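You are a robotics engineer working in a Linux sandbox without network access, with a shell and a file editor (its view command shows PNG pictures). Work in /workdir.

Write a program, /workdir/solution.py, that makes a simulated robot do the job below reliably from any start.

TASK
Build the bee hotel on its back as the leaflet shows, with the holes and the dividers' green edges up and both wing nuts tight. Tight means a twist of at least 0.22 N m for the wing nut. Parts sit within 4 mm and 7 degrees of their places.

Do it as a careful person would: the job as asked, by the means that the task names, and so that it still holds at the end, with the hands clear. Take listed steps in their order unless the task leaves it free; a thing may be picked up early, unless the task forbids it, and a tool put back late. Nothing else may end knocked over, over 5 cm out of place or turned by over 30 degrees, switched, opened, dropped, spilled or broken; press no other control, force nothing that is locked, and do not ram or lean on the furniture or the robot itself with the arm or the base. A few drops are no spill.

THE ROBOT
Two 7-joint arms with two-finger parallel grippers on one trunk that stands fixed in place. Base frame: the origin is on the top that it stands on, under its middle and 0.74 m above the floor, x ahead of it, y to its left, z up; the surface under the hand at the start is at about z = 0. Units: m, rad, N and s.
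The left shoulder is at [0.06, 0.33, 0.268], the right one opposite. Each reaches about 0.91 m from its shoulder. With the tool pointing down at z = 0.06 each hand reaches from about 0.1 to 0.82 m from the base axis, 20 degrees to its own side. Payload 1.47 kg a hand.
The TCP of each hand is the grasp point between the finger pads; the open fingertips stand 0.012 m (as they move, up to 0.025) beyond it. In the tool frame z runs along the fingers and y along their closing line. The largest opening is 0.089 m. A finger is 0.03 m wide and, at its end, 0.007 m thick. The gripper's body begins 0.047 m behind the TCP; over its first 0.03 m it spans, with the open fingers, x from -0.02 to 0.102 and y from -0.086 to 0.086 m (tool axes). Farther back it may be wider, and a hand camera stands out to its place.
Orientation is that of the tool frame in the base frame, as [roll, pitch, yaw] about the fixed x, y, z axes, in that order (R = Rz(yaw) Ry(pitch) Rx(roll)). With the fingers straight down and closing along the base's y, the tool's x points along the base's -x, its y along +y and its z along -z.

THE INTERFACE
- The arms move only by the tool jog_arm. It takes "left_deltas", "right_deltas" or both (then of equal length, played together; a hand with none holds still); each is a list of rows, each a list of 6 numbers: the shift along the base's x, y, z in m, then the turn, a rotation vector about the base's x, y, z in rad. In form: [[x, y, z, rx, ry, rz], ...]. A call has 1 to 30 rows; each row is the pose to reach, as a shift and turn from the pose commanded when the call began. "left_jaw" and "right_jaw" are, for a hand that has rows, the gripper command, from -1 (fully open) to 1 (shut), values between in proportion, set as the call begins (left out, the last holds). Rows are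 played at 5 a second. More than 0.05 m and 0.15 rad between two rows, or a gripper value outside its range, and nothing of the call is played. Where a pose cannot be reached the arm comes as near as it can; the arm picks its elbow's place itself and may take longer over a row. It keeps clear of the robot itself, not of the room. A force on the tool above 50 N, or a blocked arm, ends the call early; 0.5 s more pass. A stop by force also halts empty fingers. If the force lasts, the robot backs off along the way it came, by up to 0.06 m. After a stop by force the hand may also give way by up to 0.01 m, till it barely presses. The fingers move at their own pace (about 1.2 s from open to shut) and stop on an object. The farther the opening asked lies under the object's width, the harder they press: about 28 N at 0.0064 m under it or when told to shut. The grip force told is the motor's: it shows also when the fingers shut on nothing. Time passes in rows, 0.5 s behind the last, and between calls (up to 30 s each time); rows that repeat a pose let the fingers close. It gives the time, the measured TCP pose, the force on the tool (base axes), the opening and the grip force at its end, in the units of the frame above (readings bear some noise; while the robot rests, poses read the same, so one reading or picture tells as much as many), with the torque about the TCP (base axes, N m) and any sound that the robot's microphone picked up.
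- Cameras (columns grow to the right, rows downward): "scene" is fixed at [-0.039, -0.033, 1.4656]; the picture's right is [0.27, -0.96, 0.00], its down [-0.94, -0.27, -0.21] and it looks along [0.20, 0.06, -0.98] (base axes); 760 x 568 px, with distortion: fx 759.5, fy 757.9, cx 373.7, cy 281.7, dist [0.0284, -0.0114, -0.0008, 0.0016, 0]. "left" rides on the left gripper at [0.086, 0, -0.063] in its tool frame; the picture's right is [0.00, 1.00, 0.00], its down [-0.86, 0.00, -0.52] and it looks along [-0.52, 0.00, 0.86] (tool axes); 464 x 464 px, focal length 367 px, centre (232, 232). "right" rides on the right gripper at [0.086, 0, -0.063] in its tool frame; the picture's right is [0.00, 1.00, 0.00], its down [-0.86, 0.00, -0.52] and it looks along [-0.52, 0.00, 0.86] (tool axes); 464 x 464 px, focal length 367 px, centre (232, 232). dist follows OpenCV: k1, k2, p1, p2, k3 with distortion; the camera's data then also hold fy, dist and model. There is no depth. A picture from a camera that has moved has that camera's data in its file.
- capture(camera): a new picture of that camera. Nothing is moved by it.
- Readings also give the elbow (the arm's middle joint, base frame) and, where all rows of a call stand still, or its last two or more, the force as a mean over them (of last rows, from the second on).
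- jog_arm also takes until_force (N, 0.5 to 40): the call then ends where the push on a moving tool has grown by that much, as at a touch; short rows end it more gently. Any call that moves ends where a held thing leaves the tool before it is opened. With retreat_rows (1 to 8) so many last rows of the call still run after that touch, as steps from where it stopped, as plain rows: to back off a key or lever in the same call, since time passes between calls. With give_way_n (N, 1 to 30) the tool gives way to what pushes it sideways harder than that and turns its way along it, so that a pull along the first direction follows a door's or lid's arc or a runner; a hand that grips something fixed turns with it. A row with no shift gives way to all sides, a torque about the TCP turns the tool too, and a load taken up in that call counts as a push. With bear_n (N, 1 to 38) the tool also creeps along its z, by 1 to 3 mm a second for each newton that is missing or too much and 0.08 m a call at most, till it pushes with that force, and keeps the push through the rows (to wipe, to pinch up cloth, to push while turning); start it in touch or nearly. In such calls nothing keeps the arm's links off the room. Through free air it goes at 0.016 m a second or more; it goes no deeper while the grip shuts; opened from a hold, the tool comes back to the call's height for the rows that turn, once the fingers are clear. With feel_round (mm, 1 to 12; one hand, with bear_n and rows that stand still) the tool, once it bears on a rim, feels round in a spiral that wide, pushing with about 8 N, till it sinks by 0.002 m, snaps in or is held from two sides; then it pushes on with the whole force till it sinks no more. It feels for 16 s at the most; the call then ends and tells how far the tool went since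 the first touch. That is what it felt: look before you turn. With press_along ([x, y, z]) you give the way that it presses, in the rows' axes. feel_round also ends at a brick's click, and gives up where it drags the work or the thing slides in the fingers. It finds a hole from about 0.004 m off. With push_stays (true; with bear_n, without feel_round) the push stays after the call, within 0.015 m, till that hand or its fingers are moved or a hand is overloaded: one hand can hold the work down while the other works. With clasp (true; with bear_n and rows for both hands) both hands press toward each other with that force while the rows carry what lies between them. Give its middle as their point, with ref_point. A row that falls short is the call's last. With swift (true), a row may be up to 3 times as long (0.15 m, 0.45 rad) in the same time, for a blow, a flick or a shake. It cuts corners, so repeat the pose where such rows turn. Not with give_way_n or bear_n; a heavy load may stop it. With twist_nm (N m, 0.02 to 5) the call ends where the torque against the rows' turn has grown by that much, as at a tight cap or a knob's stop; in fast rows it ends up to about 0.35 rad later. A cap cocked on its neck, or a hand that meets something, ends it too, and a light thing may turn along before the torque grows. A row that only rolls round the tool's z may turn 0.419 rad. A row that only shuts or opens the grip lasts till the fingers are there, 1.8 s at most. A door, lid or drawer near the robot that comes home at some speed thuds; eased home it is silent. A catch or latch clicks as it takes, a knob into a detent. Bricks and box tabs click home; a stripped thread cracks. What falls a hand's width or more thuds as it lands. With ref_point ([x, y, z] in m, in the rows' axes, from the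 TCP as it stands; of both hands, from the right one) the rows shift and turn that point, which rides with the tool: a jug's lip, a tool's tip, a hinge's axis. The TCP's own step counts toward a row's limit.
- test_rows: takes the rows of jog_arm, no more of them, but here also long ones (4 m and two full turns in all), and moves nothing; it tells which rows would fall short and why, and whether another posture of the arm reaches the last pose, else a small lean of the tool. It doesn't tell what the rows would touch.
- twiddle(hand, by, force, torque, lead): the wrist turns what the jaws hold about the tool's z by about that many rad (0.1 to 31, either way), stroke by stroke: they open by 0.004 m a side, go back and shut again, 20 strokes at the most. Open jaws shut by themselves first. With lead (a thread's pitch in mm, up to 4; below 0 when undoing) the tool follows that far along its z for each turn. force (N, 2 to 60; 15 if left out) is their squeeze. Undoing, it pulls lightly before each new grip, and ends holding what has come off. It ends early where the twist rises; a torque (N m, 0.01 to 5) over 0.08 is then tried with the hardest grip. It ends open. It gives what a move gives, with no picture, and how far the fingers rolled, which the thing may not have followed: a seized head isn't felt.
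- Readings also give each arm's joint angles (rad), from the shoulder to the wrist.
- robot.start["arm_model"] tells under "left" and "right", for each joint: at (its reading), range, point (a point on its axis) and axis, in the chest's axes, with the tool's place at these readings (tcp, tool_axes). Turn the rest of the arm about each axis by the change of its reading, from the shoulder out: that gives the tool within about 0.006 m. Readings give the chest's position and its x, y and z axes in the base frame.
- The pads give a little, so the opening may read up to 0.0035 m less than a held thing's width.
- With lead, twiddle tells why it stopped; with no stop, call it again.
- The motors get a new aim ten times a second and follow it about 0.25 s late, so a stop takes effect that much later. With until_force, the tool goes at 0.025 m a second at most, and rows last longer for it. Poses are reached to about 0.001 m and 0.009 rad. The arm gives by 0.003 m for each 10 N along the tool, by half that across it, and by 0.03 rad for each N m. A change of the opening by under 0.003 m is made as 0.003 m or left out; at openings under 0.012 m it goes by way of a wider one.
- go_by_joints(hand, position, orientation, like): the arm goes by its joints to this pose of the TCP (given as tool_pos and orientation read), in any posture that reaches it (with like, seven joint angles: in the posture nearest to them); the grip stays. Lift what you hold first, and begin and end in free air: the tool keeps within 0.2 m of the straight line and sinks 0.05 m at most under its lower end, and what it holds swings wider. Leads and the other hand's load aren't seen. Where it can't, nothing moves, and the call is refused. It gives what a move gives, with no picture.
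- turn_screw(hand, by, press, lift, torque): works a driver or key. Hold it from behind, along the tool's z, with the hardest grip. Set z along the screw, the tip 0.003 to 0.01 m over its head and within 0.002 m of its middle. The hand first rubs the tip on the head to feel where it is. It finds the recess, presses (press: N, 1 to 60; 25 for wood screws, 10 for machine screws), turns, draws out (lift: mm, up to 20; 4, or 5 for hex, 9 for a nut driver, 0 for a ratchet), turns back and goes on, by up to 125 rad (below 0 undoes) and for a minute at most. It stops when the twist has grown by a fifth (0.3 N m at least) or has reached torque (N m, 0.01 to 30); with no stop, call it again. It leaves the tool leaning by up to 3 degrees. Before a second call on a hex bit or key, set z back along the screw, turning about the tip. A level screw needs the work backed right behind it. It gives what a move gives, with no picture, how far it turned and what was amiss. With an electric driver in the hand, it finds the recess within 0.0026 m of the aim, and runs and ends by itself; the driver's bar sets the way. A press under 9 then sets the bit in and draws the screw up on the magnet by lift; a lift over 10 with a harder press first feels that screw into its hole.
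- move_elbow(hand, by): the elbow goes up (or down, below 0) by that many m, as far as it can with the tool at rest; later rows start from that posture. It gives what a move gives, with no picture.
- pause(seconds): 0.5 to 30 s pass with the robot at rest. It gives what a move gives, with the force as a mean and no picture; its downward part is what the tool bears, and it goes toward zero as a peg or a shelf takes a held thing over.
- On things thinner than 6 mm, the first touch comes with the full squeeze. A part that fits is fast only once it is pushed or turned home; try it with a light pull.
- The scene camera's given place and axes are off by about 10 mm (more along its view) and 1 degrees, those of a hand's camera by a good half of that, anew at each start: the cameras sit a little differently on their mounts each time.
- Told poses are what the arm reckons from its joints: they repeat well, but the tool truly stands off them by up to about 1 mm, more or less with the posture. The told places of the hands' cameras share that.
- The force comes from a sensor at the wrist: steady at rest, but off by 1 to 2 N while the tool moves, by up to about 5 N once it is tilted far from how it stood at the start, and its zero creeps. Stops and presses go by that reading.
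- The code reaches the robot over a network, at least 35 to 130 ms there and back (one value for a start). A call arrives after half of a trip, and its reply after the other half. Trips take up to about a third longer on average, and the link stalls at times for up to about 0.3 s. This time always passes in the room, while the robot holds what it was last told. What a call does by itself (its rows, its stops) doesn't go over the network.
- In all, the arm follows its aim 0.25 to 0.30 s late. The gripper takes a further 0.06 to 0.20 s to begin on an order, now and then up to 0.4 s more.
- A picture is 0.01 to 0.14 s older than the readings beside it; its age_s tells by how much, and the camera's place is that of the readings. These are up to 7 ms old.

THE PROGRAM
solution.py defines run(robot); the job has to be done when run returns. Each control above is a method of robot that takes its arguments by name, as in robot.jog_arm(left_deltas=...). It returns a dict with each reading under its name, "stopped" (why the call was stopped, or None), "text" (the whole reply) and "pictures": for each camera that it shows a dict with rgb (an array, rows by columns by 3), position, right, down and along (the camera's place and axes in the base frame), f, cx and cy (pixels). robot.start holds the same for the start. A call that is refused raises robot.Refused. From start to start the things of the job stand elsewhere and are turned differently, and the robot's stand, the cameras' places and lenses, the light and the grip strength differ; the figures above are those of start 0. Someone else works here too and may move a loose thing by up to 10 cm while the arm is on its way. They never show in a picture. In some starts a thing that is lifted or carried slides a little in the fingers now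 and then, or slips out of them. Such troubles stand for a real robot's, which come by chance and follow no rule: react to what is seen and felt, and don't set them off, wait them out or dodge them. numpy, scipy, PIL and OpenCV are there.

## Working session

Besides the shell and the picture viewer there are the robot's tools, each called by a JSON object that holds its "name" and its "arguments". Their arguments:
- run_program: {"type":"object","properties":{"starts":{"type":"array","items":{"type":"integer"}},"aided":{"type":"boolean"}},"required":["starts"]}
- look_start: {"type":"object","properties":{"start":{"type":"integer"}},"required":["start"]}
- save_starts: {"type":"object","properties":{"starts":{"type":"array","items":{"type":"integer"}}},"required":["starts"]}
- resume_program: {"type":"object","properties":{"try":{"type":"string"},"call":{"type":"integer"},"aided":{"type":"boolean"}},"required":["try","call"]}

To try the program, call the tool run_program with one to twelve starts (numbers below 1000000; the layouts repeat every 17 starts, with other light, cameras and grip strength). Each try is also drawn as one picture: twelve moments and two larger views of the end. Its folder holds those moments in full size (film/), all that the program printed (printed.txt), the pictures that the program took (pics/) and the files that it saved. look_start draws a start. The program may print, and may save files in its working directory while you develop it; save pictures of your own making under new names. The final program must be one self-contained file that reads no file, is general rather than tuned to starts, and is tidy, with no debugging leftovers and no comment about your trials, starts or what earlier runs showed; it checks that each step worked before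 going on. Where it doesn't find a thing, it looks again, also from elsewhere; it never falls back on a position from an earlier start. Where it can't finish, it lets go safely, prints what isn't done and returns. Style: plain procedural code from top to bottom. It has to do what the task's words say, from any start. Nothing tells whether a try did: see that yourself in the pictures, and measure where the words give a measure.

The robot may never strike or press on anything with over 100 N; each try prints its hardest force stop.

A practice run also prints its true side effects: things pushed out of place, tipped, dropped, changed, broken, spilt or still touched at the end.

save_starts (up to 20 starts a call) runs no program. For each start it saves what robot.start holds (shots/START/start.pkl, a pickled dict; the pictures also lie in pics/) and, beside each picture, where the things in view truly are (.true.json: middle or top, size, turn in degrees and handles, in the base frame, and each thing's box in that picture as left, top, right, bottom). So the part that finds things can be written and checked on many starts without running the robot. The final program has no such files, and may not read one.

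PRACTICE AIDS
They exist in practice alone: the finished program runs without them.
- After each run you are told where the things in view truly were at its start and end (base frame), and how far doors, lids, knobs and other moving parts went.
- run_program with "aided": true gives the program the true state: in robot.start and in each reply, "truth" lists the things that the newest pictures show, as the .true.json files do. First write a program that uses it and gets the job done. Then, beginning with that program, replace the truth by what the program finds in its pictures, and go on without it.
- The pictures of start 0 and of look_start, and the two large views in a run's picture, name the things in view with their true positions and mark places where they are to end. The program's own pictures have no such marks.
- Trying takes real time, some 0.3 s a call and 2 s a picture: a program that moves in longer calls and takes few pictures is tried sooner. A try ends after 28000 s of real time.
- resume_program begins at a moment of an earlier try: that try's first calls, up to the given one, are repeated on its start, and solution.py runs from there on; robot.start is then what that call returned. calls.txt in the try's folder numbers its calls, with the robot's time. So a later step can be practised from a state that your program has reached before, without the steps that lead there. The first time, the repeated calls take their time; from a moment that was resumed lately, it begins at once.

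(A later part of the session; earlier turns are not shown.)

{"name": "run_program", "arguments": {"starts": [51,52,55,56,57,58,59,60,61,62,63,64], "aided": true}}

```text
start 51: the program ran to its end; ended at 1119 s after 744 calls; force stops 0; side effects: none; picture: runs/041_start51/film.png
truly, at the start (base frame, m): hotel case middle [0.408, 0.051, 0.053], turned -87.0 degrees; long divider middle [0.318, 0.35, 0.039], turned -90.0 degrees; short divider middle [0.242, 0.35, 0.039], turned -90.0 degrees; short divider middle [0.28, 0.35, 0.039], turned -90.0 degrees; drilled block middle [0.203, 0.121, 0.033], turned 138.0 degrees; drilled block middle [0.512, -0.115, 0.033], turned -31.0 degrees; drilled log middle [0.254, -0.283, 0.033], turned -4.0 degrees; drilled log middle [0.364, -0.208, 0.033], turned -82.0 degrees; cane bundle middle [0.272, -0.195, 0.033], turned 85.0 degrees; cane bundle middle [0.147, -0.131, 0.033], turned -136.0 degrees; mesh guard middle [0.45, 0.432, 0.01], turned 97.0 degrees; wing nut middle [0.217, -0.047, 0.008], turned -136.0 degrees; wing nut middle [0.312, -0.359, 0.008], turned 93.0 degrees; leaflet middle [0.659, 0.16, 0.133], turned -88.0 degrees
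truly, at the end (base frame, m): hotel case middle [0.405, 0.051, 0.053], turned -88.0 degrees; long divider middle [0.374, 0.05, 0.041], turned -88.0 degrees; short divider middle [0.376, 0.022, 0.041], turned -178.0 degrees; short divider middle [0.374, 0.078, 0.041], turned -178.0 degrees; drilled block middle [0.349, -0.006, 0.041], turned 92.0 degrees; drilled block middle [0.4, 0.106, 0.041], turned 2.0 degrees; drilled log middle [0.404, -0.004, 0.041], turned 36.0 degrees; drilled log middle [0.344, 0.104, 0.041], turned -27.0 degrees; cane bundle middle [0.347, 0.048, 0.041], turned 99.0 degrees; cane bundle middle [0.402, 0.051, 0.041], turned -84.0 degrees; mesh guard middle [0.374, 0.049, 0.086], turned -88.0 degrees; wing nut middle [0.371, 0.154, 0.106], turned -176.0 degrees; wing nut middle [0.378, -0.054, 0.106], turned 153.0 degrees

start 52: the program ran to its end; ended at 882 s after 553 calls; force stops 0; side effects: none; picture: runs/041_start52/film.png
truly, at the start (base frame, m): hotel case middle [0.353, 0.007, 0.053], turned -101.0 degrees; long divider middle [0.268, 0.3, 0.039], turned -90.0 degrees; short divider middle [0.192, 0.3, 0.039], turned -90.0 degrees; short divider middle [0.23, 0.3, 0.039], turned -90.0 degrees; drilled block middle [0.294, -0.214, 0.033], turned 20.0 degrees; drilled block middle [0.171, 0.084, 0.033], turned 130.0 degrees; drilled log middle [0.173, -0.223, 0.033], turned 126.0 degrees; drilled log middle [0.193, -0.377, 0.033], turned -101.0 degrees; cane bundle middle [0.412, -0.383, 0.033], turned 145.0 degrees; cane bundle middle [0.374, -0.248, 0.033], turned -110.0 degrees; mesh guard middle [0.497, 0.399, 0.01], turned -63.0 degrees; wing nut middle [0.076, 0.191, 0.008], turned -145.0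 degrees; wing nut middle [0.164, 0.018, 0.008], turned -158.0 degrees; leaflet middle [0.593, 0.01, 0.133], turned -92.0 degrees
truly, at the end (base frame, m): hotel case middle [0.353, 0.007, 0.053], turned -102.0 degrees; long divider middle [0.323, 0.013, 0.041], turned -102.0 degrees; short divider middle [0.318, -0.014, 0.041], turned 168.0 degrees; short divider middle [0.329, 0.04, 0.041], turned 168.0 degrees; drilled block middle [0.284, -0.035, 0.041], turned -13.0 degrees; drilled block middle [0.363, 0.064, 0.041], turned 78.0 degrees; drilled log middle [0.338, -0.046, 0.041], turned 83.0 degrees; drilled log middle [0.308, 0.075, 0.041], turned -42.0 degrees; cane bundle middle [0.35, 0.007, 0.041], turned -168.0 degrees; cane bundle middle [0.295, 0.019, 0.041], turned -48.0 degrees; mesh guard middle [0.323, 0.014, 0.086], turned -102.0 degrees; wing nut middle [0.301, -0.088, 0.106], turned 141.0 degrees; wing nut middle [0.344, 0.115, 0.106], turned -176.0 degrees

start 55: the program ran to its end; ended at 938 s after 592 calls; force stops 0; side effects: none; picture: runs/041_start55/film.png
truly, at the start (base frame, m): hotel case middle [0.387, 0.114, 0.053], turned 158.0 degrees; long divider middle [0.318, 0.35, 0.039], turned -90.0 degrees; short divider middle [0.242, 0.35, 0.039], turned -90.0 degrees; short divider middle [0.28, 0.35, 0.039], turned -90.0 degrees; drilled block middle [0.231, -0.113, 0.033], turned 54.0 degrees; drilled block middle [0.457, -0.075, 0.033], turned -140.0 degrees; drilled log middle [0.407, -0.195, 0.033], turned 75.0 degrees; drilled log middle [0.169, -0.295, 0.033], turned -24.0 degrees; cane bundle middle [0.389, -0.369, 0.033], turned -137.0 degrees; cane bundle middle [0.498, -0.281, 0.033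], turned 142.0 degrees; mesh guard middle [0.496, 0.403, 0.01], turned -98.0 degrees; wing nut middle [0.259, -0.269, 0.008], turned 48.0 degrees; wing nut middle [0.158, 0.037, 0.008], turned -101.0 degrees; leaflet middle [0.648, 0.052, 0.133], turned -90.0 degrees
truly, at the end (base frame, m): hotel case middle [0.387, 0.115, 0.053], turned 157.0 degrees; long divider middle [0.4, 0.144, 0.041], turned 157.0 degrees; short divider middle [0.373, 0.154, 0.041], turned 67.0 degrees; short divider middle [0.425, 0.133, 0.041], turned 67.0 degrees; drilled block middle [0.44, 0.097, 0.041], turned 67.0 degrees; drilled block middle [0.358, 0.19, 0.041], turned -113.0 degrees; drilled log middle [0.461, 0.148, 0.041], turned 102.0 degrees; drilled log middle [0.338, 0.14, 0.041], turned 93.0 degrees; cane bundle middle [0.388, 0.117, 0.041], turned -86.0 degrees; cane bundle middle [0.41, 0.17, 0.041], turned -148.0 degrees; mesh guard middle [0.4, 0.143, 0.086], turned 157.0 degrees; wing nut middle [0.495, 0.103, 0.106], turned 161.0 degrees; wing nut middle [0.303, 0.184, 0.106], turned -143.0 degrees

start 56: the program ran to its end; ended at 728 s after 494 calls; force stops 0; side effects: none; picture: runs/041_start56/film.png
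truly, at the start (base frame, m): hotel case middle [0.278, 0.126, 0.053], turned -171.0 degrees; long divider middle [0.318, 0.35, 0.039], turned -90.0 degrees; short divider middle [0.242, 0.35, 0.039], turned -90.0 degrees; short divider middle [0.28, 0.35, 0.039], turned -90.0 degrees; drilled block middle [0.317, -0.059, 0.033], turned -163.0 degrees; drilled block middle [0.123, -0.099, 0.033], turned 147.0 degrees; drilled log middle [0.49, 0.109, 0.033], turned 173.0 degrees; drilled log middle [0.316, -0.265, 0.033], turned -174.0 degrees; cane bundle middle [0.437, -0.186, 0.033], turned 48.0 degrees; cane bundle middle [0.469, -0.033, 0.033], turned 85.0 degrees; mesh guard middle [0.56, 0.465, 0.01], turned -148.0 degrees; wing nut middle [0.405, -0.3, 0.008], turned -80.0 degrees; wing nut middle [0.233, -0.361, 0.008], turned 43.0 degrees; leaflet middle [0.671, 0.108, 0.133], turned -92.0 degrees
truly, at the end (base frame, m): hotel case middle [0.277, 0.125, 0.053], turned -171.0 degrees; long divider middle [0.272, 0.157, 0.041], turned -171.0 degrees; short divider middle [0.244, 0.152, 0.041], turned -81.0 degrees; short divider middle [0.3, 0.161, 0.041], turned -81.0 degrees; drilled block middle [0.332, 0.138, 0.041], turned -172.0 degrees; drilled block middle [0.213, 0.176, 0.041], turned 99.0 degrees; drilled log middle [0.221, 0.119, 0.041], turned -106.0 degrees; cane bundle middle [0.276, 0.128, 0.041], turned 74.0 degrees; cane bundle middle [0.266, 0.184, 0.041], turned 122.0 degrees; mesh guard middle [0.273, 0.156, 0.086], turned -171.0 degrees; wing nut middle [0.169, 0.14, 0.106], turned 102.0 degrees; wing nut middle [0.4, -0.408, 0.008], turned 102.0 degrees
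Not finished: the nut on both wings cannot be reached. Still to be fitted: wing nut.

start 57: the program ran to its end; ended at 887 s after 555 calls; force stops 0; side effects: none; picture: runs/041_start57/film.png
truly, at the start (base frame, m): hotel case middle [0.22, 0.06, 0.053], turned -13.0 degrees; long divider middle [0.318, 0.35, 0.039], turned -90.0 degrees; short divider middle [0.242, 0.35, 0.039], turned -90.0 degrees; short divider middle [0.28, 0.35, 0.039], turned -90.0 degrees; drilled block middle [0.367, -0.219, 0.033], turned 164.0 degrees; drilled block middle [0.435, -0.058, 0.033], turned 151.0 degrees; drilled log middle [0.252, -0.152, 0.033], turned 152.0 degrees; drilled log middle [0.407, -0.346, 0.033], turned 68.0 degrees; cane bundle middle [0.341, -0.128, 0.033], turned 39.0 degrees; cane bundle middle [0.23, -0.271, 0.033], turned -102.0 degrees; mesh guard middle [0.572, 0.469, 0.01], turned -158.0 degrees; wing nut middle [0.515, -0.225, 0.008], turned -119.0 degrees; wing nut middle [0.126, -0.122, 0.008], turned -38.0 degrees; leaflet middle [0.656, 0.134, 0.133], turned -91.0 degrees
truly, at the end (base frame, m): hotel case middle [0.222, 0.06, 0.053], turned -13.0 degrees; long divider middle [0.215, 0.03, 0.041], turned -13.0 degrees; short divider middle [0.187, 0.036, 0.041], turned 77.0 degrees; short divider middle [0.242, 0.023, 0.041], turned 77.0 degrees; drilled block middle [0.166, 0.069, 0.041], turned 167.0 degrees; drilled block middle [0.263, -0.009, 0.041], turned 77.0 degrees; drilled log middle [0.276, 0.044, 0.041], turned -128.0 degrees; drilled log middle [0.154, 0.016, 0.041], turned 162.0 degrees; cane bundle middle [0.208, 0.002, 0.041], turned 47.0 degrees; cane bundle middle [0.222, 0.056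, 0.041], turned -79.0 degrees; mesh guard middle [0.216, 0.029, 0.086], turned 167.0 degrees; wing nut middle [0.114, 0.053, 0.106], turned 110.0 degrees; wing nut middle [0.317, 0.006, 0.106], turned -130.0 degrees

start 58: the program ran to its end; ended at 1159 s after 760 calls; force stops 0; side effects: none; picture: runs/041_start58/film.png
truly, at the start (base frame, m): hotel case middle [0.241, 0.043, 0.053], turned 116.0 degrees; long divider middle [0.318, 0.3, 0.039], turned -90.0 degrees; short divider middle [0.242, 0.3, 0.039], turned -90.0 degrees; short divider middle [0.28, 0.3, 0.039], turned -90.0 degrees; drilled block middle [0.321, -0.368, 0.033], turned -144.0 degrees; drilled block middle [0.411, -0.213, 0.033], turned 118.0 degrees; drilled log middle [0.168, -0.27, 0.033], turned -2.0 degrees; drilled log middle [0.585, -0.311, 0.033], turned 98.0 degrees; cane bundle middle [0.427, -0.139, 0.033], turned 0.0 degrees; cane bundle middle [0.498, 0.082, 0.033], turned 102.0 degrees; mesh guard middle [0.44, 0.355, 0.01], turned -88.0 degrees; wing nut middle [0.467, -0.043, 0.008], turned 151.0 degrees; wing nut middle [0.279, -0.277, 0.008], turned 167.0 degrees; leaflet middle [0.655, 0.01, 0.133], turned -93.0 degrees
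truly, at the end (base frame, m): hotel case middle [0.239, 0.042, 0.053], turned 117.0 degrees; long divider middle [0.267, 0.057, 0.041], turned -63.0 degrees; short divider middle [0.254, 0.081, 0.041], turned 27.0 degrees; short divider middle [0.28, 0.031, 0.041], turned -153.0 degrees; drilled block middle [0.266, 0.118, 0.041], turned -63.0 degrees; drilled block middle [0.268, -0.005, 0.041], turned -63.0 degrees; drilled log middle [0.319, 0.019, 0.041], turned 54.0 degrees; drilled log middle [0.217, 0.093, 0.041], turned 177.0 degrees; cane bundle middle [0.242, 0.044, 0.041], turned 52.0 degrees; cane bundle middle [0.291, 0.068, 0.041], turned 117.0 degrees; mesh guard middle [0.268, 0.056, 0.086], turned 117.0 degrees; wing nut middle [0.22, 0.149, 0.106], turned -44.0 degrees; wing nut middle [0.314, -0.036, 0.106], turned -179.0 degrees

start 59: the program ran to its end; ended at 1016 s after 654 calls; force stops 0; side effects: none; picture: runs/041_start59/film.png
truly, at the start (base frame, m): hotel case middle [0.331, 0.152, 0.053], turned -72.0 degrees; long divider middle [0.268, 0.4, 0.039], turned -90.0 degrees; short divider middle [0.192, 0.4, 0.039], turned -90.0 degrees; short divider middle [0.23, 0.4, 0.039], turned -90.0 degrees; drilled block middle [0.35, -0.297, 0.033], turned 173.0 degrees; drilled block middle [0.161, 0.115, 0.033], turned -77.0 degrees; drilled log middle [0.373, -0.128, 0.033], turned 3.0 degrees; drilled log middle [0.405, -0.049, 0.033], turned 105.0 degrees; cane bundle middle [0.263, -0.17, 0.033], turned -80.0 degrees; mesh guard middle [0.506, 0.516, 0.01], turned -163.0 degrees; wing nut middle [0.091, 0.104, 0.008], turned 135.0 degrees; leaflet middle [0.589, 0.084, 0.133], turned -85.0 degrees
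truly, at the end (base frame, m): hotel case middle [0.332, 0.152, 0.053], turned -72.0 degrees; short divider middle [0.294, 0.169, 0.041], turned 18.0 degrees; short divider middle [0.311, 0.116, 0.041], turned 17.0 degrees; drilled block middle [0.293, 0.081, 0.041], turned -70.0 degrees; drilled block middle [0.313, 0.203, 0.041], turned 18.0 degrees; drilled log middle [0.259, 0.187, 0.041], turned 42.0 degrees; drilled log middle [0.346, 0.098, 0.041], turned 102.0 degrees; cane bundle middle [0.329, 0.151, 0.041], turned -78.0 degrees; cane bundle middle [0.276, 0.133, 0.041], turned -132.0 degrees; mesh guard middle [0.303, 0.141, 0.086], turned 107.0 degrees; wing nut middle [0.271, 0.242, 0.106], turned 177.0 degrees

start 60: the program ran to its end; ended at 933 s after 565 calls; force stops 0; side effects: none; picture: runs/041_start60/film.png
truly, at the start (base frame, m): hotel case middle [0.421, 0.014, 0.053], turned -93.0 degrees; long divider middle [0.318, 0.25, 0.039], turned -90.0 degrees; short divider middle [0.242, 0.25, 0.039], turned -90.0 degrees; short divider middle [0.28, 0.25, 0.039], turned -90.0 degrees; drilled block middle [0.319, -0.267, 0.033], turned -126.0 degrees; drilled block middle [0.223, 0.084, 0.033], turned 139.0 degrees; drilled log middle [0.098, -0.052, 0.033], turned 161.0 degrees; drilled log middle [0.274, -0.378, 0.033], turned 72.0 degrees; cane bundle middle [0.186, -0.048, 0.033], turned -102.0 degrees; cane bundle middle [0.555, -0.381, 0.033], turned 120.0 degrees; mesh guard middle [0.547, 0.3, 0.01], turned -135.0 degrees; wing nut middle [0.351, -0.178, 0.008], turned 179.0 degrees; wing nut middle [0.462, -0.154, 0.008], turned -176.0 degrees; leaflet middle [0.657, -0.116, 0.133], turned -94.0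 degrees
truly, at the end (base frame, m): hotel case middle [0.42, 0.015, 0.053], turned -94.0 degrees; long divider middle [0.389, 0.017, 0.041], turned -94.0 degrees; short divider middle [0.388, -0.01, 0.041], turned 176.0 degrees; short divider middle [0.391, 0.046, 0.041], turned -4.0 degrees; drilled block middle [0.421, 0.07, 0.041], turned -95.0 degrees; drilled block middle [0.358, -0.036, 0.041], turned 86.0 degrees; drilled log middle [0.413, -0.041, 0.041], turned 92.0 degrees; drilled log middle [0.366, 0.076, 0.041], turned 146.0 degrees; cane bundle middle [0.362, 0.02, 0.041], turned -100.0 degrees; cane bundle middle [0.417, 0.015, 0.041], turned -87.0 degrees; mesh guard middle [0.39, 0.017, 0.086], turned 86.0 degrees; wing nut middle [0.397, 0.121, 0.106], turned -120.0 degrees; wing nut middle [0.382, -0.086, 0.106], turned 150.0 degrees

start 61: the program ran to its end; ended at 926 s after 605 calls; force stops 0; side effects: none; picture: runs/041_start61/film.png
truly, at the start (base frame, m): hotel case middle [0.385, 0.023, 0.053], turned -87.0 degrees; long divider middle [0.318, 0.25, 0.039], turned -90.0 degrees; short divider middle [0.242, 0.25, 0.039], turned -90.0 degrees; short divider middle [0.28, 0.25, 0.039], turned -90.0 degrees; drilled block middle [0.613, -0.258, 0.033], turned -175.0 degrees; drilled block middle [0.212, -0.341, 0.033], turned -161.0 degrees; drilled log middle [0.545, -0.236, 0.033], turned 86.0 degrees; drilled log middle [0.146, -0.131, 0.033], turned -148.0 degrees; cane bundle middle [0.328, -0.3, 0.033], turned -131.0 degrees; cane bundle middle [0.343, -0.183, 0.033], turned 66.0 degrees; mesh guard middle [0.445, 0.309, 0.01], turned -93.0 degrees; wing nut middle [0.252, -0.143, 0.008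], turned 123.0 degrees; wing nut middle [0.203, 0.086, 0.008], turned 71.0 degrees; leaflet middle [0.637, 0.05, 0.133], turned -90.0 degrees
truly, at the end (base frame, m): hotel case middle [0.384, 0.024, 0.053], turned -88.0 degrees; long divider middle [0.353, 0.023, 0.041], turned -88.0 degrees; short divider middle [0.355, -0.005, 0.041], turned -178.0 degrees; short divider middle [0.353, 0.051, 0.041], turned 2.0 degrees; drilled block middle [0.328, -0.034, 0.041], turned -88.0 degrees; drilled block middle [0.38, 0.08, 0.041], turned -87.0 degrees; drilled log middle [0.324, 0.077, 0.041], turned 153.0 degrees; drilled log middle [0.385, -0.033, 0.041], turned -152.0 degrees; cane bundle middle [0.381, 0.024, 0.041], turned -83.0 degrees; cane bundle middle [0.325, 0.021, 0.041], turned 95.0 degrees; mesh guard middle [0.353, 0.023, 0.086], turned -88.0 degrees; wing nut middle [0.349, 0.127, 0.106], turned 6.0 degrees; wing nut middle [0.358, -0.081, 0.106], turned 157.0 degrees

start 62: the program ran to its end; ended at 854 s after 548 calls; force stops 0; side effects: none; picture: runs/041_start62/film.png
truly, at the start (base frame, m): hotel case middle [0.382, 0.116, 0.053], turned -89.0 degrees; long divider middle [0.318, 0.35, 0.039], turned -90.0 degrees; short divider middle [0.242, 0.35, 0.039], turned -90.0 degrees; short divider middle [0.28, 0.35, 0.039], turned -90.0 degrees; drilled block middle [0.208, -0.02, 0.033], turned 38.0 degrees; drilled block middle [0.371, -0.133, 0.033], turned 102.0 degrees; drilled log middle [0.147, -0.113, 0.033], turned 17.0 degrees; drilled log middle [0.316, -0.215, 0.033], turned 64.0 degrees; cane bundle middle [0.57, -0.246, 0.033], turned -175.0 degrees; cane bundle middle [0.405, -0.275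, 0.033], turned -152.0 degrees; mesh guard middle [0.455, 0.407, 0.01], turned -93.0 degrees; wing nut middle [0.386, -0.033, 0.008], turned 159.0 degrees; wing nut middle [0.19, 0.17, 0.008], turned -36.0 degrees; leaflet middle [0.652, 0.161, 0.133], turned -89.0 degrees
truly, at the end (base frame, m): hotel case middle [0.383, 0.115, 0.053], turned -90.0 degrees; long divider middle [0.352, 0.116, 0.041], turned -90.0 degrees; short divider middle [0.352, 0.143, 0.041], turned -180.0 degrees; short divider middle [0.352, 0.087, 0.041], turned -180.0 degrees; drilled block middle [0.38, 0.172, 0.041], turned 90.0 degrees; drilled block middle [0.325, 0.059, 0.041], turned 180.0 degrees; drilled log middle [0.324, 0.172, 0.041], turned 95.0 degrees; cane bundle middle [0.379, 0.116, 0.041], turned -150.0 degrees; cane bundle middle [0.324, 0.115, 0.041], turned -85.0 degrees; mesh guard middle [0.352, 0.116, 0.086], turned 90.0 degrees; wing nut middle [0.351, 0.219, 0.106], turned -178.0 degrees; wing nut middle [0.352, 0.011, 0.106], turned -114.0 degrees

start 63: the program ran to its end; ended at 968 s after 625 calls; force stops 0; side effects: none; picture: runs/041_start63/film.png
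truly, at the start (base frame, m): hotel case middle [0.406, 0.11, 0.053], turned -77.0 degrees; long divider middle [0.318, 0.35, 0.039], turned -90.0 degrees; short divider middle [0.242, 0.35, 0.039], turned -90.0 degrees; short divider middle [0.28, 0.35, 0.039], turned -90.0 degrees; drilled block middle [0.214, 0.202, 0.033], turned 104.0 degrees; drilled block middle [0.278, -0.187, 0.033], turned -144.0 degrees; drilled log middle [0.221, -0.038, 0.033], turned -96.0 degrees; drilled log middle [0.459, -0.114, 0.033], turned -63.0 degrees; cane bundle middle [0.327, -0.296, 0.033], turned 50.0 degrees; cane bundle middle [0.489, -0.271, 0.033], turned 76.0 degrees; mesh guard middle [0.421, 0.425, 0.01], turned -84.0 degrees; wing nut middle [0.131, -0.036, 0.008], turned -19.0 degrees; wing nut middle [0.174, -0.221, 0.008], turned -123.0 degrees; leaflet middle [0.661, 0.095, 0.133], turned -93.0 degrees
truly, at the end (base frame, m): hotel case middle [0.404, 0.109, 0.053], turned -77.0 degrees; long divider middle [0.373, 0.103, 0.041], turned 103.0 degrees; short divider middle [0.368, 0.129, 0.041], turned -167.0 degrees; short divider middle [0.38, 0.075, 0.041], turned -167.0 degrees; drilled block middle [0.388, 0.163, 0.041], turned 104.0 degrees; drilled block middle [0.36, 0.043, 0.041], turned -77.0 degrees; drilled log middle [0.414, 0.053, 0.041], turned -73.0 degrees; drilled log middle [0.334, 0.15, 0.041], turned -17.0 degrees; cane bundle middle [0.346, 0.096, 0.041], turned 108.0 degrees; cane bundle middle [0.401, 0.107, 0.041], turned 98.0 degrees; mesh guard middle [0.374, 0.102, 0.086], turned 103.0 degrees; wing nut middle [0.397, 0.001, 0.106], turned 135.0 degrees; wing nut middle [0.35, 0.203, 0.106], turned 15.0 degrees

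start 64: the program ran to its end; ended at 1076 s after 696 calls; force stops 0; side effects: none; picture: runs/041_start64/film.png
truly, at the start (base frame, m): hotel case middle [0.351, 0.059, 0.053], turned -89.0 degrees; long divider middle [0.318, 0.3, 0.039], turned -90.0 degrees; short divider middle [0.242, 0.3, 0.039], turned -90.0 degrees; short divider middle [0.28, 0.3, 0.039], turned -90.0 degrees; drilled block middle [0.407, -0.156, 0.033], turned -99.0 degrees; drilled block middle [0.49, -0.137, 0.033], turned 160.0 degrees; drilled log middle [0.346, -0.31, 0.033], turned 121.0 degrees; drilled log middle [0.12, -0.162, 0.033], turned -58.0 degrees; cane bundle middle [0.264, -0.38, 0.033], turned -38.0 degrees; cane bundle middle [0.326, -0.133, 0.033], turned 174.0 degrees; mesh guard middle [0.571, 0.414, 0.01], turned 33.0 degrees; wing nut middle [0.43, -0.264, 0.008], turned 44.0 degrees; wing nut middle [0.16, -0.023, 0.008], turned 41.0 degrees; leaflet middle [0.654, 0.0, 0.133], turned -85.0 degrees
truly, at the end (base frame, m): hotel case middle [0.351, 0.06, 0.053], turned -89.0 degrees; long divider middle [0.32, 0.059, 0.041], turned 90.0 degrees; short divider middle [0.32, 0.031, 0.041], turned 1.0 degrees; short divider middle [0.321, 0.087, 0.041], turned 1.0 degrees; drilled block middle [0.348, 0.115, 0.041], turned 1.0 degrees; drilled block middle [0.293, 0.003, 0.041], turned -178.0 degrees; drilled log middle [0.292, 0.115, 0.041], turned -145.0 degrees; drilled log middle [0.347, 0.003, 0.041], turned -85.0 degrees; cane bundle middle [0.293, 0.057, 0.041], turned 26.0 degrees; cane bundle middle [0.348, 0.06, 0.041], turned 154.0 degrees; mesh guard middle [0.321, 0.058, 0.086], turned -90.0 degrees; wing nut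 middle [0.319, 0.163, 0.106], turned 2.0 degrees; wing nut middle [0.321, -0.045, 0.106], turned 123.0 degrees
```

```bash
cd /workdir/dev; python3 sum.py 041 | grep -v "not recog\|straighten\|no route" | cut -c1-150
```

```text
== 041_start51
   long divider | 80 126s in hand 0.5317 [ 2.9 -0.6 0. ] [-0. -0. 0.7] width 0.006 TRUE [-0.5 -2.9 -0.3] yaw -0.6 tilt 0
   long divider | 80 126s TROUBLE the long divider has slid in the fingers
   long divider | 83 139s NOTE set down [ 0.48 -0.22] [0.0913 0.0548 0.4962] [0.2 0.4 1.1]
   long divider | 105 166s in hand 0.5084 [ 3.2 -0.3 0. ] [ 0. -0. 0.4] width 0.006 TRUE [-0.3 -3.9 0.7] yaw 0.2 tilt 0
   long divider | 105 166s TROUBLE the long divider has slid in the fingers
   long divider | 108 178s NOTE set down [ 0.48 -0.22] [ 0.6066 0.1026 -0.0038] [-0.2 0.3 0.9]
   long divider | 130 205s in hand 0.554 [ 0.8 -0.3 0. ] [-0. -0. 0.3] width 0.006 TRUE [-0.8 -0.9 1.3] yaw 0.0 tilt 0
   short divide | 157 248s down: short by 59.4905 force [-0.1 -0.1 -1.7]
   short divide | 165 256s in hand 0.7647 [-3.2 0.3 0. ] [ 0. -0. -0.9] width 0.006 TRUE [ 1.8 -0.5 -4.1] yaw 0.4 tilt 5
   short divide | 165 256s TROUBLE the short divider has slid in the fingers
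   short divide | 168 267s NOTE set down [ 0.24 -0.14] [-0.1279 -0.2974 15.0962] [-0.5 0.1 0.3]
   short divide | 188 292s in hand 0.5441 [-14.5 -0.1 0. ] [ 0. -0. -0.6] width 0.006 TRUE [ 7.2 0. -22.5] yaw 0.2 tilt 16
   short divide | 188 292s TROUBLE the short divider has slid in the fingers
   short divide | 191 300s NOTE set down [ 0.24 -0.14] [-0.2257 0.5484 35.7962] [-0.4 0.3 -0.1]
   block right  | 280 423s in hand 0.9076 [0.6 0. 7.3] [ 0. 0. -0.1] width 0.0471 TRUE [-1. 0.5 0.6] yaw -0.2 tilt 0
   cane bundle  | 343 511s stop: stopped in row 7 (right hand): the held thing left the tool; the commanded pose is now the measured one
   cane bundle  | 343 511s TROUBLE the cane bundle has slipped out of the fingers
   cane bundle  | 388 574s in hand 0.8833 [-0. 0. 2.5] [ 0. 0. -2.6] width 0.0465 TRUE [-0.2 0.3 -0.1] yaw -0.4 tilt 1
   guard left c | 415 614s down: short by 4.4949 force [ 0. -0.1 0.9]
   guard left c | 423 622s in hand 0.6603 [-1.3 0.1 2. ] [-0. -0. -0.2] width 0.0201 TRUE [ 0.4 -0.7 2.3] yaw -0.4 tilt 1
   standing nut | 466 688s in hand 0.7162 [-1.3 0.4 0. ] [-0. 0. 4.6] width 0.0372 TRUE [-0.6 0.8 0.4] yaw 4.5 tilt 4
   standing nut | 502 734s in hand 0.3745 [0.5 0.5 0. ] [-0. -0. 5.3] width 0.0369 TRUE [-1.1 -0.1 0.6] yaw 11.5 tilt 13
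   standing nut | 502 734s TROUBLE the standing nut does not sit in the fingers as it should
   standing nut | 505 744s NOTE set down [ 0.42 -0.22] [-0.1487 0.3281 1.2021] [ 0.7 -0.2 0.6]
   failed tests 1 ; last: 741 1112s checkpoint 12
== 041_start52
   log right co | 212 332s near 0 0.9636 [ 1.8095 -0.8027] 0.0024 TRUE [-2.3 0.3 0.5] yaw -0.5 tilt 0
   failed tests 2 ; last: 550 876s checkpoint 12
== 041_start55
   short divide | 128 216s in hand 0.9853 [-2.3 -0.1 -0. ] [-0. 0. -0.1] width 0.0061 TRUE [ 0. -0.7 -3.6] yaw -0.4 tilt 4
   short divide | 128 216s TROUBLE the short divider has slid in the fingers
   short divide | 131 229s NOTE set down [ 0.36 -0.08] [ 0.3306 -0.2161 6.2962] [ 0.3 -0.2 1.7]
   log right co | 234 373s near 0.032 0.0644 [ 1.8803 -2.2672] 0.0136 TRUE [ 70.2 -32.4 0.5] yaw 4.9 tilt 0
   log right co | 234 373s TROUBLE the log is not between the fingers
   log right co | 240 380s TROUBLE the log is not where it was
   cane bundle  | 280 441s in hand 0.911 [-0.2 -0. 3.7] [0. 0. 2.8] width 0.0464 TRUE [-0.5 0.3 0.7] yaw -0.1 tilt 0
   lying nut le | 475 756s stop: stopped in row 6 (left hand): the held thing left the tool; the commanded pose is now the measured one
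   lying nut le | 475 756s TROUBLE the lying nut has slipped out of the fingers
   failed tests 0 ; last: 588 930s checkpoint 12
== 041_start56
   log right co | 185 272s in hand 0.8811 [ 0.1 -0. 0.7] [ 0. -0. 8.6] width 0.0462 TRUE [-0.1 0. 0.6] yaw -0.6 tilt 0
   lying nut ri | 295 429s near 0.032 0.0857 [-3.0957 3.2799] 0.079 TRUE [-68.5 -55.9 0. ] yaw -18.7 tilt 90
   lying nut ri | 295 429s TROUBLE the lying nut is not between the fingers
   lying nut ri | 301 436s TROUBLE the lying nut is not where it was
   nut on its | 314 452s TROUBLE the grip on the nut on its left wing is not as it should be
   nut on its | 321 461s TROUBLE the nut on its left wing does not stand as it did
   nut on both | 337 482s stop: stopped in row 16 (right hand): the held thing left the tool; the commanded pose is now the measured one
   nut on both | 337 482s TROUBLE the nut on both wings has slipped out of the fingers
   standing nut | 398 566s TROUBLE the hand has no room to turn the wing nut
   standing nut | 491 724s TROUBLE the nut on both wings cannot be reached
   standing nut | 494 728s TROUBLE the nut on both wings cannot be reached
   standing nut | 494 728s TROUBLE the nut on both wings cannot be reached
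   standing nut | 494 728s TROUBLE the nut on both wings cannot be reached
   standing nut | 494 728s TROUBLE the nut on both wings cannot be reached
   standing nut | 494 728s TROUBLE the nut on both wings cannot be reached
   failed tests 8 ; last: 494 728s checkpoint 11
== 041_start57
   failed tests 0 ; last: 551 878s checkpoint 12
== 041_start58
   long divider | 76 123s in hand 0.3196 [ 0.7 -0.8 0. ] [-0. -0. 0.7] width 0.0061 TRUE [-1.2 -1. 0.1] yaw -0.4 tilt 0
   long divider | 76 123s TROUBLE the long divider has slid in the fingers
   long divider | 79 135s NOTE set down [0.42 0.14] [ 0.0659 0.5845 -0.0038] [-0.1 0.2 0.1]
   long divider | 102 166s NOTE glare
   short divide | 124 200s in hand 0.9694 [-2. 0.2 0. ] [0. 0. 0.2] width 0.0061 TRUE [ 0.7 0.3 -3.9] yaw -0.2 tilt 4
   short divide | 124 200s TROUBLE the short divider has slid in the fingers
   short divide | 127 209s NOTE set down [0.42 0.14] [0.4602 0.3913 6.4962] [ 0.2 0.4 -0.2]
   short divide | 155 245s sits short divider 0.6094 [-0.0583 -0.1144] 0.3365 TRUE [-0.1 0. 0. ] yaw -0.1 tilt 0
   short divide | 169 265s NOTE glare
   short divide | 171 266s NOTE glare
   short divide | 173 269s down: short by 67.1884 force [ 0.2 -0.8 0.4]
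   short divide | 177 271s NOTE glare
   short divide | 179 273s in hand 0.8019 [-3.2 0.2 0. ] [-0. 0. 0.2] width 0.0061 TRUE [-0.7 0.2 -3.9] yaw -0.0 tilt 5
   short divide | 179 273s TROUBLE the short divider has slid in the fingers
   short divide | 183 287s NOTE set down [0.42 0.14] [0.5602 0.0913 7.8962] [ 0.2 -0.1 0.2]
   short divide | 204 315s NOTE glare
   short divide | 206 317s in hand 0.3872 [-0.1 -0. 0. ] [-0. 0. 0.4] width 0.0061 TRUE [-0.5 0.1 0.1] yaw -0.2 tilt 0
   short divide | 206 317s TROUBLE the short divider has slid in the fingers
   short divide | 210 332s NOTE set down [0.42 0.14] [-0.6398 0.0913 0.2962] [-0.4 -0.4 0.4]
   short divide | 231 360s NOTE glare
   short divide | 233 362s in hand 0.53 [-3. 0.2 -0. ] [0. 0. 0.2] width 0.0061 TRUE [-1. 0.3 -4.5] yaw -0.3 tilt 4
   short divide | 233 362s TROUBLE the short divider has slid in the fingers
   short divide | 237 376s NOTE set down [0.42 0.14] [ 0.5602 -0.4087 8.0962] [ 0.4 -0.2 -0.2]
   short divide | 258 404s in hand 0.4765 [0.2 0.6 0. ] [-0. -0. -0.6] width 0.0061 TRUE [-0.2 0.5 0.4] yaw 0.9 tilt 0
   log right co | 340 530s near 0 0.4468 [11.1816 6.7884] -0.0469 TRUE [-11.4 -6.3 0.5] yaw 2.0 tilt 0
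   log right co | 346 538s in hand 0.5856 [1.5 0.5 4.7] [-0. 0. -2.2] width 0.0464 TRUE [-0. 1.6 -0.4] yaw -4.8 tilt 1
   cane bundle  | 392 599s in hand 0.9073 [ 0.9 -0. 14.8] [-0. -0. 3.5] width 0.0464 TRUE [-0.6 -0.2 -0.1] yaw -0.3 tilt 1
   guard left c | 419 639s in hand 0.699 [ 0.9 -0. -2.8] [-0. -0. -0.1] width 0.0198 TRUE [-0.9 1. -1.8] yaw -0.1 tilt 0
   standing nut | 461 710s in hand 0.833 [-1.7 -0.2 0. ] [-0. -0. -7.5] width 0.0371 TRUE [-1.6 -0.3 1.5] yaw -7.8 tilt 5
   standing nut | 480 735s in hand 0.644 [1.8 0.1 0. ] [-0. 0. -0.2] width 0.0371 TRUE [-0.1 0.3 -0.9] yaw -7.1 tilt 7
   standing nut | 482 737s in hand 0.7712 [ 0.7 -0.2 0. ] [-0. 4.1 -0.9] width 0.0371 TRUE [-1. 0.8 -0.5] yaw -8.0 tilt 7
   standing nut | 597 914s fell short [ 0. -0.0001 0.0436] [-0.0009 0.0009 -0.003 ] [1.817, 0.237, -0.595, 2.03, 0.168, 0.916, -1.218]
   standing nut | 648 986s in hand 0.8435 [0.3 0. 0. ] [0. 3.3 0.6] width 0.0378 TRUE [ 0.7 -0.8 0.1] yaw 1.3 tilt 4
   failed tests 3 ; last: 757 1152s checkpoint 12
== 041_start59
   long divider | 78 132s in hand 0.5879 [-6.9 2. 0. ] [-0. -0. -0.9] width 0.0061 TRUE [ 0.6 5.3 -17.1] yaw 1.8 tilt 0
   long divider | 78 132s TROUBLE the long divider has slid in the fingers
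   long divider | 81 140s NOTE set down [ 0.18 -0.04] [-0.0824 0.4904 16.8962] [0. 0.7 0. ]
   short divide | 150 240s in hand 0.5781 [10.2 0.3 0. ] [-0. 0. 0.3] width 0.0061 TRUE [ -3.6 -1.1 -15.7] yaw -0.4 tilt 7
   short divide | 150 240s TROUBLE the short divider has slid in the fingers
   short divide | 154 254s NOTE set down [0.42 0.34] [-0.4217 -1.225 12.2962] [-0.1 0.4 1.3]
   block right  | 220 351s in hand 0.8969 [-0.1 -0. 4.2] [-0. 0. -0.2] width 0.0473 TRUE [ 0.6 -0.5 0.5] yaw -0.2 tilt 0
   guard left c | 330 506s stop: stopped in row 7 (left hand): the held thing left the tool; the commanded pose is now the measured one
   guard left c | 330 506s TROUBLE the guard has slipped out of the fingers
   guard left c | 352 531s in hand 0.6514 [0.3 0.2 1.3] [0. 3.7 0.1] width 0.0199 TRUE [-0.1 -0.1 0.8] yaw 0.0 tilt 3
   standing nut | 508 790s near 0.032 0.0327 [ 1.567 -2.0368] 0.0975 TRUE [75.1 56.9 -0.5] yaw 8.5 tilt 0
   standing nut | 508 790s TROUBLE the standing nut is not between the fingers
   standing nut | 514 801s TROUBLE the standing nut is not where it was
   standing nut | 533 830s in hand 0.818 [-1.5 0.1 0. ] [0. 0. 2.9] width 0.0372 TRUE [-1.4 -0.5 1.1] yaw 3.2 tilt 3
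   standing nut | 556 856s in hand 0.7895 [0.4 0.1 0. ] [0. 3.3 0.1] width 0.0372 TRUE [-0.2 -0.7 0.5] yaw 6.3 tilt 6
   failed tests 4 ; last: 651 1008s checkpoint 12
== 041_start60
   short divide | 107 180s down: short by 32.7889 force [-0.1 0.1 0.3]
   short divide | 111 184s sits short divider 0.5098 [-3.0231 1.3162] 0.0054 TRUE [ 3. -0.9 33. ] yaw 0.2 tilt 0
   short divide | 117 198s NOTE pressed 2.1414
   short divide | 120 208s NOTE pressed 1.8414
   failed tests 1 ; last: 562 926s checkpoint 12
== 041_start61
   short divide | 124 195s in hand 0.9993 [-1.6 -0.1 0. ] [ 0. -0. 0.1] width 0.0059 TRUE [ 0.5 -0.9 -2.7] yaw -0.5 tilt 3
   short divide | 124 195s TROUBLE the short divider has slid in the fingers
   short divide | 127 207s NOTE set down [ 0.18 -0.02] [-0.1418 -0.4097 5.3962] [-0.4 0.5 0.3]
   block right  | 173 275s in hand 0.9102 [-0.4 -0. 7.1] [ 0. -0. -0.1] width 0.0472 TRUE [ 0.3 -0.9 0.7] yaw -0.4 tilt 0
   block right  | 189 299s near 0 0.9028 [-0.102 -1.9824] 0.0055 TRUE [-0.8 3.1 0.5] yaw -0.8 tilt 0
   cane bundle  | 263 398s in hand 0.9145 [-0.1 -0. 1.5] [-0. -0. -2.9] width 0.0464 TRUE [-0.3 -0.5 0.1] yaw -0.5 tilt 0
   lying nut le | 326 486s near 0 0.0076 [ 2.6209 -2.3012] -0.0041 TRUE [-88.5 -49.6 -1. ] yaw -5.5 tilt 122
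   lying nut le | 326 486s TROUBLE the lying nut is not between the fingers
   lying nut le | 455 699s TROUBLE the lying nut is not where it was
   nut on both | 471 720s stop: stopped in row 18 (left hand): the held thing left the tool; the commanded pose is now the measured one
   nut on both | 471 720s TROUBLE the nut on both wings has slipped out of the fingers
   failed tests 0 ; last: 602 920s checkpoint 12
== 041_start62
   failed tests 0 ; last: 545 849s checkpoint 12
== 041_start63
   long divider | 78 127s in hand 0.5032 [-7.2 -1.3 0. ] [0. 0. 1.6] width 0.0059 TRUE [ -3. 5.6 -17.3] yaw -1.7 tilt 0
   long divider | 78 127s TROUBLE the long divider has slid in the fingers
   long divider | 81 135s NOTE set down [0.18 0.08] [ 0.0622 0.3638 17.3962] [0.5 0.6 0.6]
   short divide | 124 197s in hand 0.5781 [-7.9 0.1 0. ] [0. 0. 0.2] width 0.0059 TRUE [ 4.3 1.5 -14.2] yaw 0.3 tilt 3
   short divide | 124 197s TROUBLE the short divider has slid in the fingers
   short divide | 127 208s NOTE set down [0.18 0.08] [ 0.453 -0.5443 11.7962] [0.8 0.6 0.9]
   short divide | 173 279s in hand 0.5614 [-10.6 0.3 0. ] [ 0. 0. -0.3] width 0.0059 TRUE [ 4.8 1.3 -16.5] yaw 0.9 tilt 8
   short divide | 173 279s TROUBLE the short divider has slid in the fingers
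   short divide | 176 288s NOTE set down [ 0.36 -0.08] [-0.4694 -0.3161 22.8962] [ 0. -0.2 -0.2]
   block right  | 223 351s in hand 0.8936 [ 0.3 -0. 3.8] [ 0. -0. 0.2] width 0.0472 TRUE [-0. -0.3 -0.1] yaw -0.0 tilt 0
   failed tests 2 ; last: 622 963s checkpoint 12
== 041_start64
   long divider | 79 133s stop: stopped in row 1 (left hand): the held thing left the tool; the commanded pose is now the measured one
   long divider | 79 133s TROUBLE the long divider has slipped out of the fingers
   long divider | 100 165s in hand 0.6268 [-5.7 -0.3 0. ] [ 0. 0. -0.1] width 0.006 TRUE [ -0.2 -5.5 -16.6] yaw 0.5 tilt 0
   long divider | 100 165s TROUBLE the long divider has slid in the fingers
   long divider | 103 173s NOTE set down [0.42 0.28] [ 0.1571 0.468 16.1962] [-0.5 0.2 0.6]
   short divide | 149 234s fell short [ 0.0341 0.0003 -0.0571] [-0.0025 0.0015 -0.0031] [-0.211, -1.958, 1.353, 2.793, 1.412, 1.468, 0.164]
   short divide | 149 234s down: short by 64.9897 force [ 0.1 -0.2 -0.3]
   short divide | 163 257s NOTE pressed 2.0414
   short divide | 167 268s NOTE pressed 1.9414
   short divide | 187 298s down: short by 9.8917 force [-0.7 0.2 -1.2]
   short divide | 197 316s NOTE pressed 1.9414
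   short divide | 201 327s NOTE pressed 1.7414
   block right  | 218 355s stop: stopped in row 7 (right hand): the held thing left the tool; the commanded pose is now the measured one
   block right  | 218 355s TROUBLE the block has slipped out of the fingers
   log right co | 301 471s stop: stopped in row 6 (right hand): the held thing left the tool; the commanded pose is now the measured one
   log right co | 301 471s TROUBLE the log has slipped out of the fingers
   guard left c | 389 594s stop: stopped in row 8 (left hand): the held thing left the tool; the commanded pose is now the measured one
   guard left c | 389 594s TROUBLE the guard has slipped out of the fingers
   standing nut | 599 911s TROUBLE the hand has no room to turn the wing nut
   failed tests 8 ; last: 693 1070s checkpoint 12
```

```bash
cd /workdir; grep -v " stroke\| aimed\|  seen" runs/041_start56/log.txt | awk '$1>=286' | cut -c1-215 | grep -v "proof\|pull\|checkpoint" | head -90
```

```text
286 417s    case 0.7603 [ 0.1169 -0.0983] -0.0956 TRUE [-0.3  0.1  0.5] yaw -0.0 tilt 0
286 417s    sits guard 0.828 [-0.6231  0.4329] 0.0597 TRUE [-0.1 -0.2  0. ] yaw -0.1 tilt 0
291 426s pick lying nut right cost 1.2188 at [ 0.2336 -0.3619] lean 0.3
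295 429s    near 0.032 0.0857 [-3.0957  3.2799] 0.079 TRUE [-68.5 -55.9   0. ] yaw -18.7 tilt 90
295 429s TROUBLE the lying nut is not between the fingers
300 436s pick lying nut right cost 1.3191 at [ 0.233  -0.3614] lean 0.3
301 436s    NOTE not recognised, share there 0.1429
301 436s TROUBLE the lying nut is not where it was
306 443s pick nut on its left wing right cost 1.1499 at [ 0.1609 -0.4178] lean 0.3
310 446s    near 0.032 1.0 [-0.0972  0.2955] 0.0091 TRUE [-0.2  1.   0. ] yaw -1.7 tilt 90
312 449s    near 0 0.9286 [ 0.2582 -0.4035] 0.0096 TRUE [-0.6  1.2  0. ] yaw -2.2 tilt 90
314 452s    width 0.0155 force [ 2.9  2.  11.3]
314 452s TROUBLE the grip on the nut on its left wing is not as it should be
319 460s pick nut on its left wing right cost 1.6506 at [ 0.1602 -0.418 ] lean 0.3
321 461s TROUBLE the nut on its left wing does not stand as it did
326 468s pick nut on both wings right cost 1.9848 at [ 0.1526 -0.4324] lean 0.3
330 471s    near 0.032 1.0 [ 0.1416 -0.1542] -0.0088 TRUE [ 0.8  0.  -1. ] yaw -0.3 tilt 122
332 474s    near 0 0.9857 [-0.0487 -0.1607] 0.0059 TRUE [ 0.8  0.2 -1. ] yaw -0.6 tilt 122
334 476s    width 0.0377 force [0.4 0.4 0.5]
337 482s    stop: stopped in row 16 (right hand): the held thing left the tool; the commanded pose is now the measured one
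337 482s TROUBLE the nut on both wings has slipped out of the fingers
343 494s pick lying nut right cost 2.6184 at [ 0.406 -0.3  ] lean 0.0
348 499s    near 0.032 1.0 [-0.1833  0.2175] 0.0012 TRUE [-0.5 -0.2  0. ] yaw -0.6 tilt 90
350 502s    near 0 0.9857 [ 0.1046 -0.4468] -0.0077 TRUE [-0.1 -0.   0. ] yaw -0.2 tilt 90
352 504s    width 0.0377 force [0.5 0.2 0.6]
356 515s tip at 1.2008 [ 0.48 -0.4 ] 0.6656 [0.311, -0.126, -0.463, 2.248, -0.063, 1.007, -1.349]
357 518s    tilted [-0.059, 0.534, -0.693, 2.168, 1.272, 1.689, -2.735] [0.242, -0.3741, 0.5001]
359 526s    stop: stopped in row 6 (right hand): the force on the tool changed by as much as was asked; the commanded pose now l
359 526s    set down [-0.0932  0.2381  2.0168] [-0.1 -0.3  1. ]
363 532s pick standing nut right cost 0.196 at [ 0.48 -0.4 ] lean 0.0
366 535s pick standing nut right cost 0.2024 at [ 0.4827 -0.3881] lean 0.0
370 539s    near 0.032 0.9531 [-0.0064  0.2272] -0.0007 TRUE [-0.6 -0.2 -0.5] yaw 0.3 tilt 0
372 542s    near 0 0.875 [-0.0335 -0.2243] 0.0005 TRUE [-0.7 -0.4 -0.5] yaw 0.3 tilt 0
374 544s    width 0.0377 force [0.8 0.5 0.5]
377 550s nut on 0.104 cost -0.759
378 550s    in hand 0.8814 [ 0.9 -0.   0. ] [-0.   0.  -0.4] width 0.0377 TRUE [-1.  -0.9 -0.4] yaw -0.4 tilt 0
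378 550s    case 0.8473 [ 0.4599 -0.1565] 0.4302 TRUE [-0.  -0.   0.5] yaw -0.5 tilt 0
380 552s    in hand 0.8532 [-0. -0.  0.] [-0.  0.  0.] width 0.0377 TRUE [-1.  -0.8  0.1] yaw -0.4 tilt 1
380 552s    case 0.8171 [-0.2009 -0.0121] -0.2069 TRUE [-0.1 -0.1  0.5] yaw -0.3 tilt 0
382 553s    in hand 0.8957 [-0.  0.  0.] [-0.   0.  -0.2] width 0.0377 TRUE [-0.8 -0.1 -0.3] yaw -0.6 tilt 1
382 553s    case 0.8145 [0.1298 0.1874] 0.0337 TRUE [-0.1  0.1  0.5] yaw -0.3 tilt 0
384 554s    in hand 0.878 [ 0. -0.  0.] [-0.  -0.   0.3] width 0.0377 TRUE [-0.7 -1.  -0.8] yaw 0.2 tilt 0
384 554s    case 0.6991 [-0.0644  0.2758] -0.2218 TRUE [-0.   0.4  0.5] yaw -0.1 tilt 0
386 558s    stop: stopped in row 12 (right hand): the force on the tool changed by as much as was asked; the commanded pose now 
386 558s    touch [ 0.286  -0.3924 -7.6164] [-0.2 -0.5 -0.9]
388 563s    first turn [-0.014   0.3076 -8.1164] [ 1.6  1.3 -0.2] 0.03 0.0377
392 566s    test: [0.1707 0.1385 0.1411] (row 6: the arm would meet the other arm; short by 0.0 m and 0.244 rad; another posture of the arm reaches the last pose)
393 566s    test: [0.1707 0.1385 0.1411] (row 6: the arm would meet the other arm; short by 0.0 m and 0.541 rad; another posture of the arm reaches the last pose)
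394 566s    test: [0.1707 0.1385 0.1411] (row 7: the arm would meet the other arm; short by 0.0 m and 0.471 rad; another posture of the arm reaches the last pose)
395 566s    test: [0.1707 0.1385 0.1411] (row 5: the arm would meet the other arm; short by 0.0 m and 0.157 rad; another posture of the arm reaches the last pose)
396 566s    test: [0.1707 0.1385 0.1411] (row 7: the arm would meet the other arm; short by 0.0 m and 0.122 rad; another posture of the arm reaches the last pose)
397 566s    test: [0.1707 0.1385 0.1411] (row 5: the arm would meet the other arm; short by 0.0 m and 0.314 rad; another posture of the arm reaches the last pose)
398 566s    test: [0.1707 0.1385 0.1411] (row 8: the arm would meet the other arm; short by 0.0 m and 0.279 rad; another posture of the arm reaches the last pose)
398 566s TROUBLE the hand has no room to turn the wing nut
407 583s    case 0.821 [0.4908 0.2379] 0.4877 TRUE [ 0.1 -0.3  0.5] yaw -0.6 tilt 0
407 583s    back to nut 0.9844 [ 0.5574 -0.4425  0.    ] TRUE [-0.7  0.9 -0.9] yaw -0.0 tilt 0
474 708s    stop: stopped in row 8 (left hand): the torque grew by the amount asked; the commanded pose is now the measured one
489 723s tight at 96.1374 TRUE [-1.2  1.4 -0.6] yaw 0.7 tilt 0
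491 724s    case 0.796 [ 0.5857 -0.4088] -0.5663 TRUE [ 0.1 -0.6  0.5] yaw -0.0 tilt 0
491 724s TROUBLE the nut on both wings cannot be reached
494 728s TROUBLE the nut on both wings cannot be reached
494 728s TROUBLE the nut on both wings cannot be reached
494 728s TROUBLE the nut on both wings cannot be reached
494 728s TROUBLE the nut on both wings cannot be reached
494 728s TROUBLE the nut on both wings cannot be reached
```

```bash
cd /workdir; grep -v " stroke\|  seen" runs/041_start64/log.txt | awk '$1>=126 && $1<=190' | cut -c1-200 | grep -v "proof\|checkpoint\|near\|width" | head -60
```

```text
126 200s    aimed [-1.0397 -0.4798  0.3897] 0.674
127 207s    down: short by -0.4103 force [-1.5  0.8  3.3]
131 211s    case 0.9273 [0.2701 0.0718] -0.1153 TRUE [0.1 0.9 0.5] yaw 0.5 tilt 0
131 211s    sits long divider 0.9961 [0.6339 0.6932] 0.0359 TRUE [-0.6  0.8  0. ] yaw 0.5 tilt 0
133 213s pick short divider left cost 2.1858 at [0.2812 0.2986] lean 0.55
144 229s put short divider cost 0.146 [-0.028  0.   ] 0 0
145 229s    case 0.8979 [-0.304  0.17 ] -0.0414 TRUE [-0.1  0.7  0.5] yaw 0.5 tilt 0
146 231s    aimed [-0.397  -0.6318  0.2916] 1.271
147 231s    case 0.9183 [-0.0097 -0.0896] 0.0058 TRUE [-0.   0.6  0.5] yaw 0.5 tilt 0
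148 232s    aimed [-0.5818 -0.3562 -0.5103] 1.243
149 234s    fell short [ 0.0341  0.0003 -0.0571] [-0.0025  0.0015 -0.0031] [-0.211, -1.958, 1.353, 2.793, 1.412, 1.468, 0.164]
149 234s    down: short by 64.9897 force [ 0.1 -0.2 -0.3]
150 236s    pull 1.8 1.0 [-0.4  0.  -0.1] 0.006
151 237s    pull 3.0 1.8 [-0.3 -0.1  0. ] 0.006
152 239s    pull 4.5 2.8 [-0.3 -0.1 -0.1] 0.006
157 244s    case 0.9274 [-0.0722 -0.0465] 0.0564 TRUE [0.  0.5 0.5] yaw 0.5 tilt 0
157 244s    sits short divider 0.9849 [0.427  0.0279] -0.081 TRUE [-0.2  0.8  0. ] yaw 0.6 tilt 0
163 257s    stop: stopped in row 4 (left hand): the force on the tool changed by as much as was asked; the commanded pose now li
163 257s    NOTE pressed 2.0414
167 268s    stop: stopped in row 3 (left hand): the force on the tool changed by as much as was asked; the commanded pose now li
167 268s    NOTE pressed 1.9414
171 275s pick short divider left cost 1.0394 at [0.2424 0.2995] lean 0.55
182 290s put short divider cost 0.1615 [0.028 0.   ] 0 0
183 290s    case 0.9695 [0.235  0.1977] -0.0028 TRUE [-0.2  0.8  0.5] yaw 0.5 tilt 0
184 292s    aimed [0.2006 0.7807 0.1932] 1.232
185 292s    case 0.9648 [-0.1539 -0.1718] 0.0523 TRUE [-0.   0.6  0.5] yaw 0.4 tilt 0
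186 293s    aimed [ 0.67    0.2989 -0.1083] 1.232
187 298s    stop: stopped in row 24 (left hand): the force on the tool changed by as much as was asked; the commanded pose now l
187 298s    down: short by 9.8917 force [-0.7  0.2 -1.2]
```

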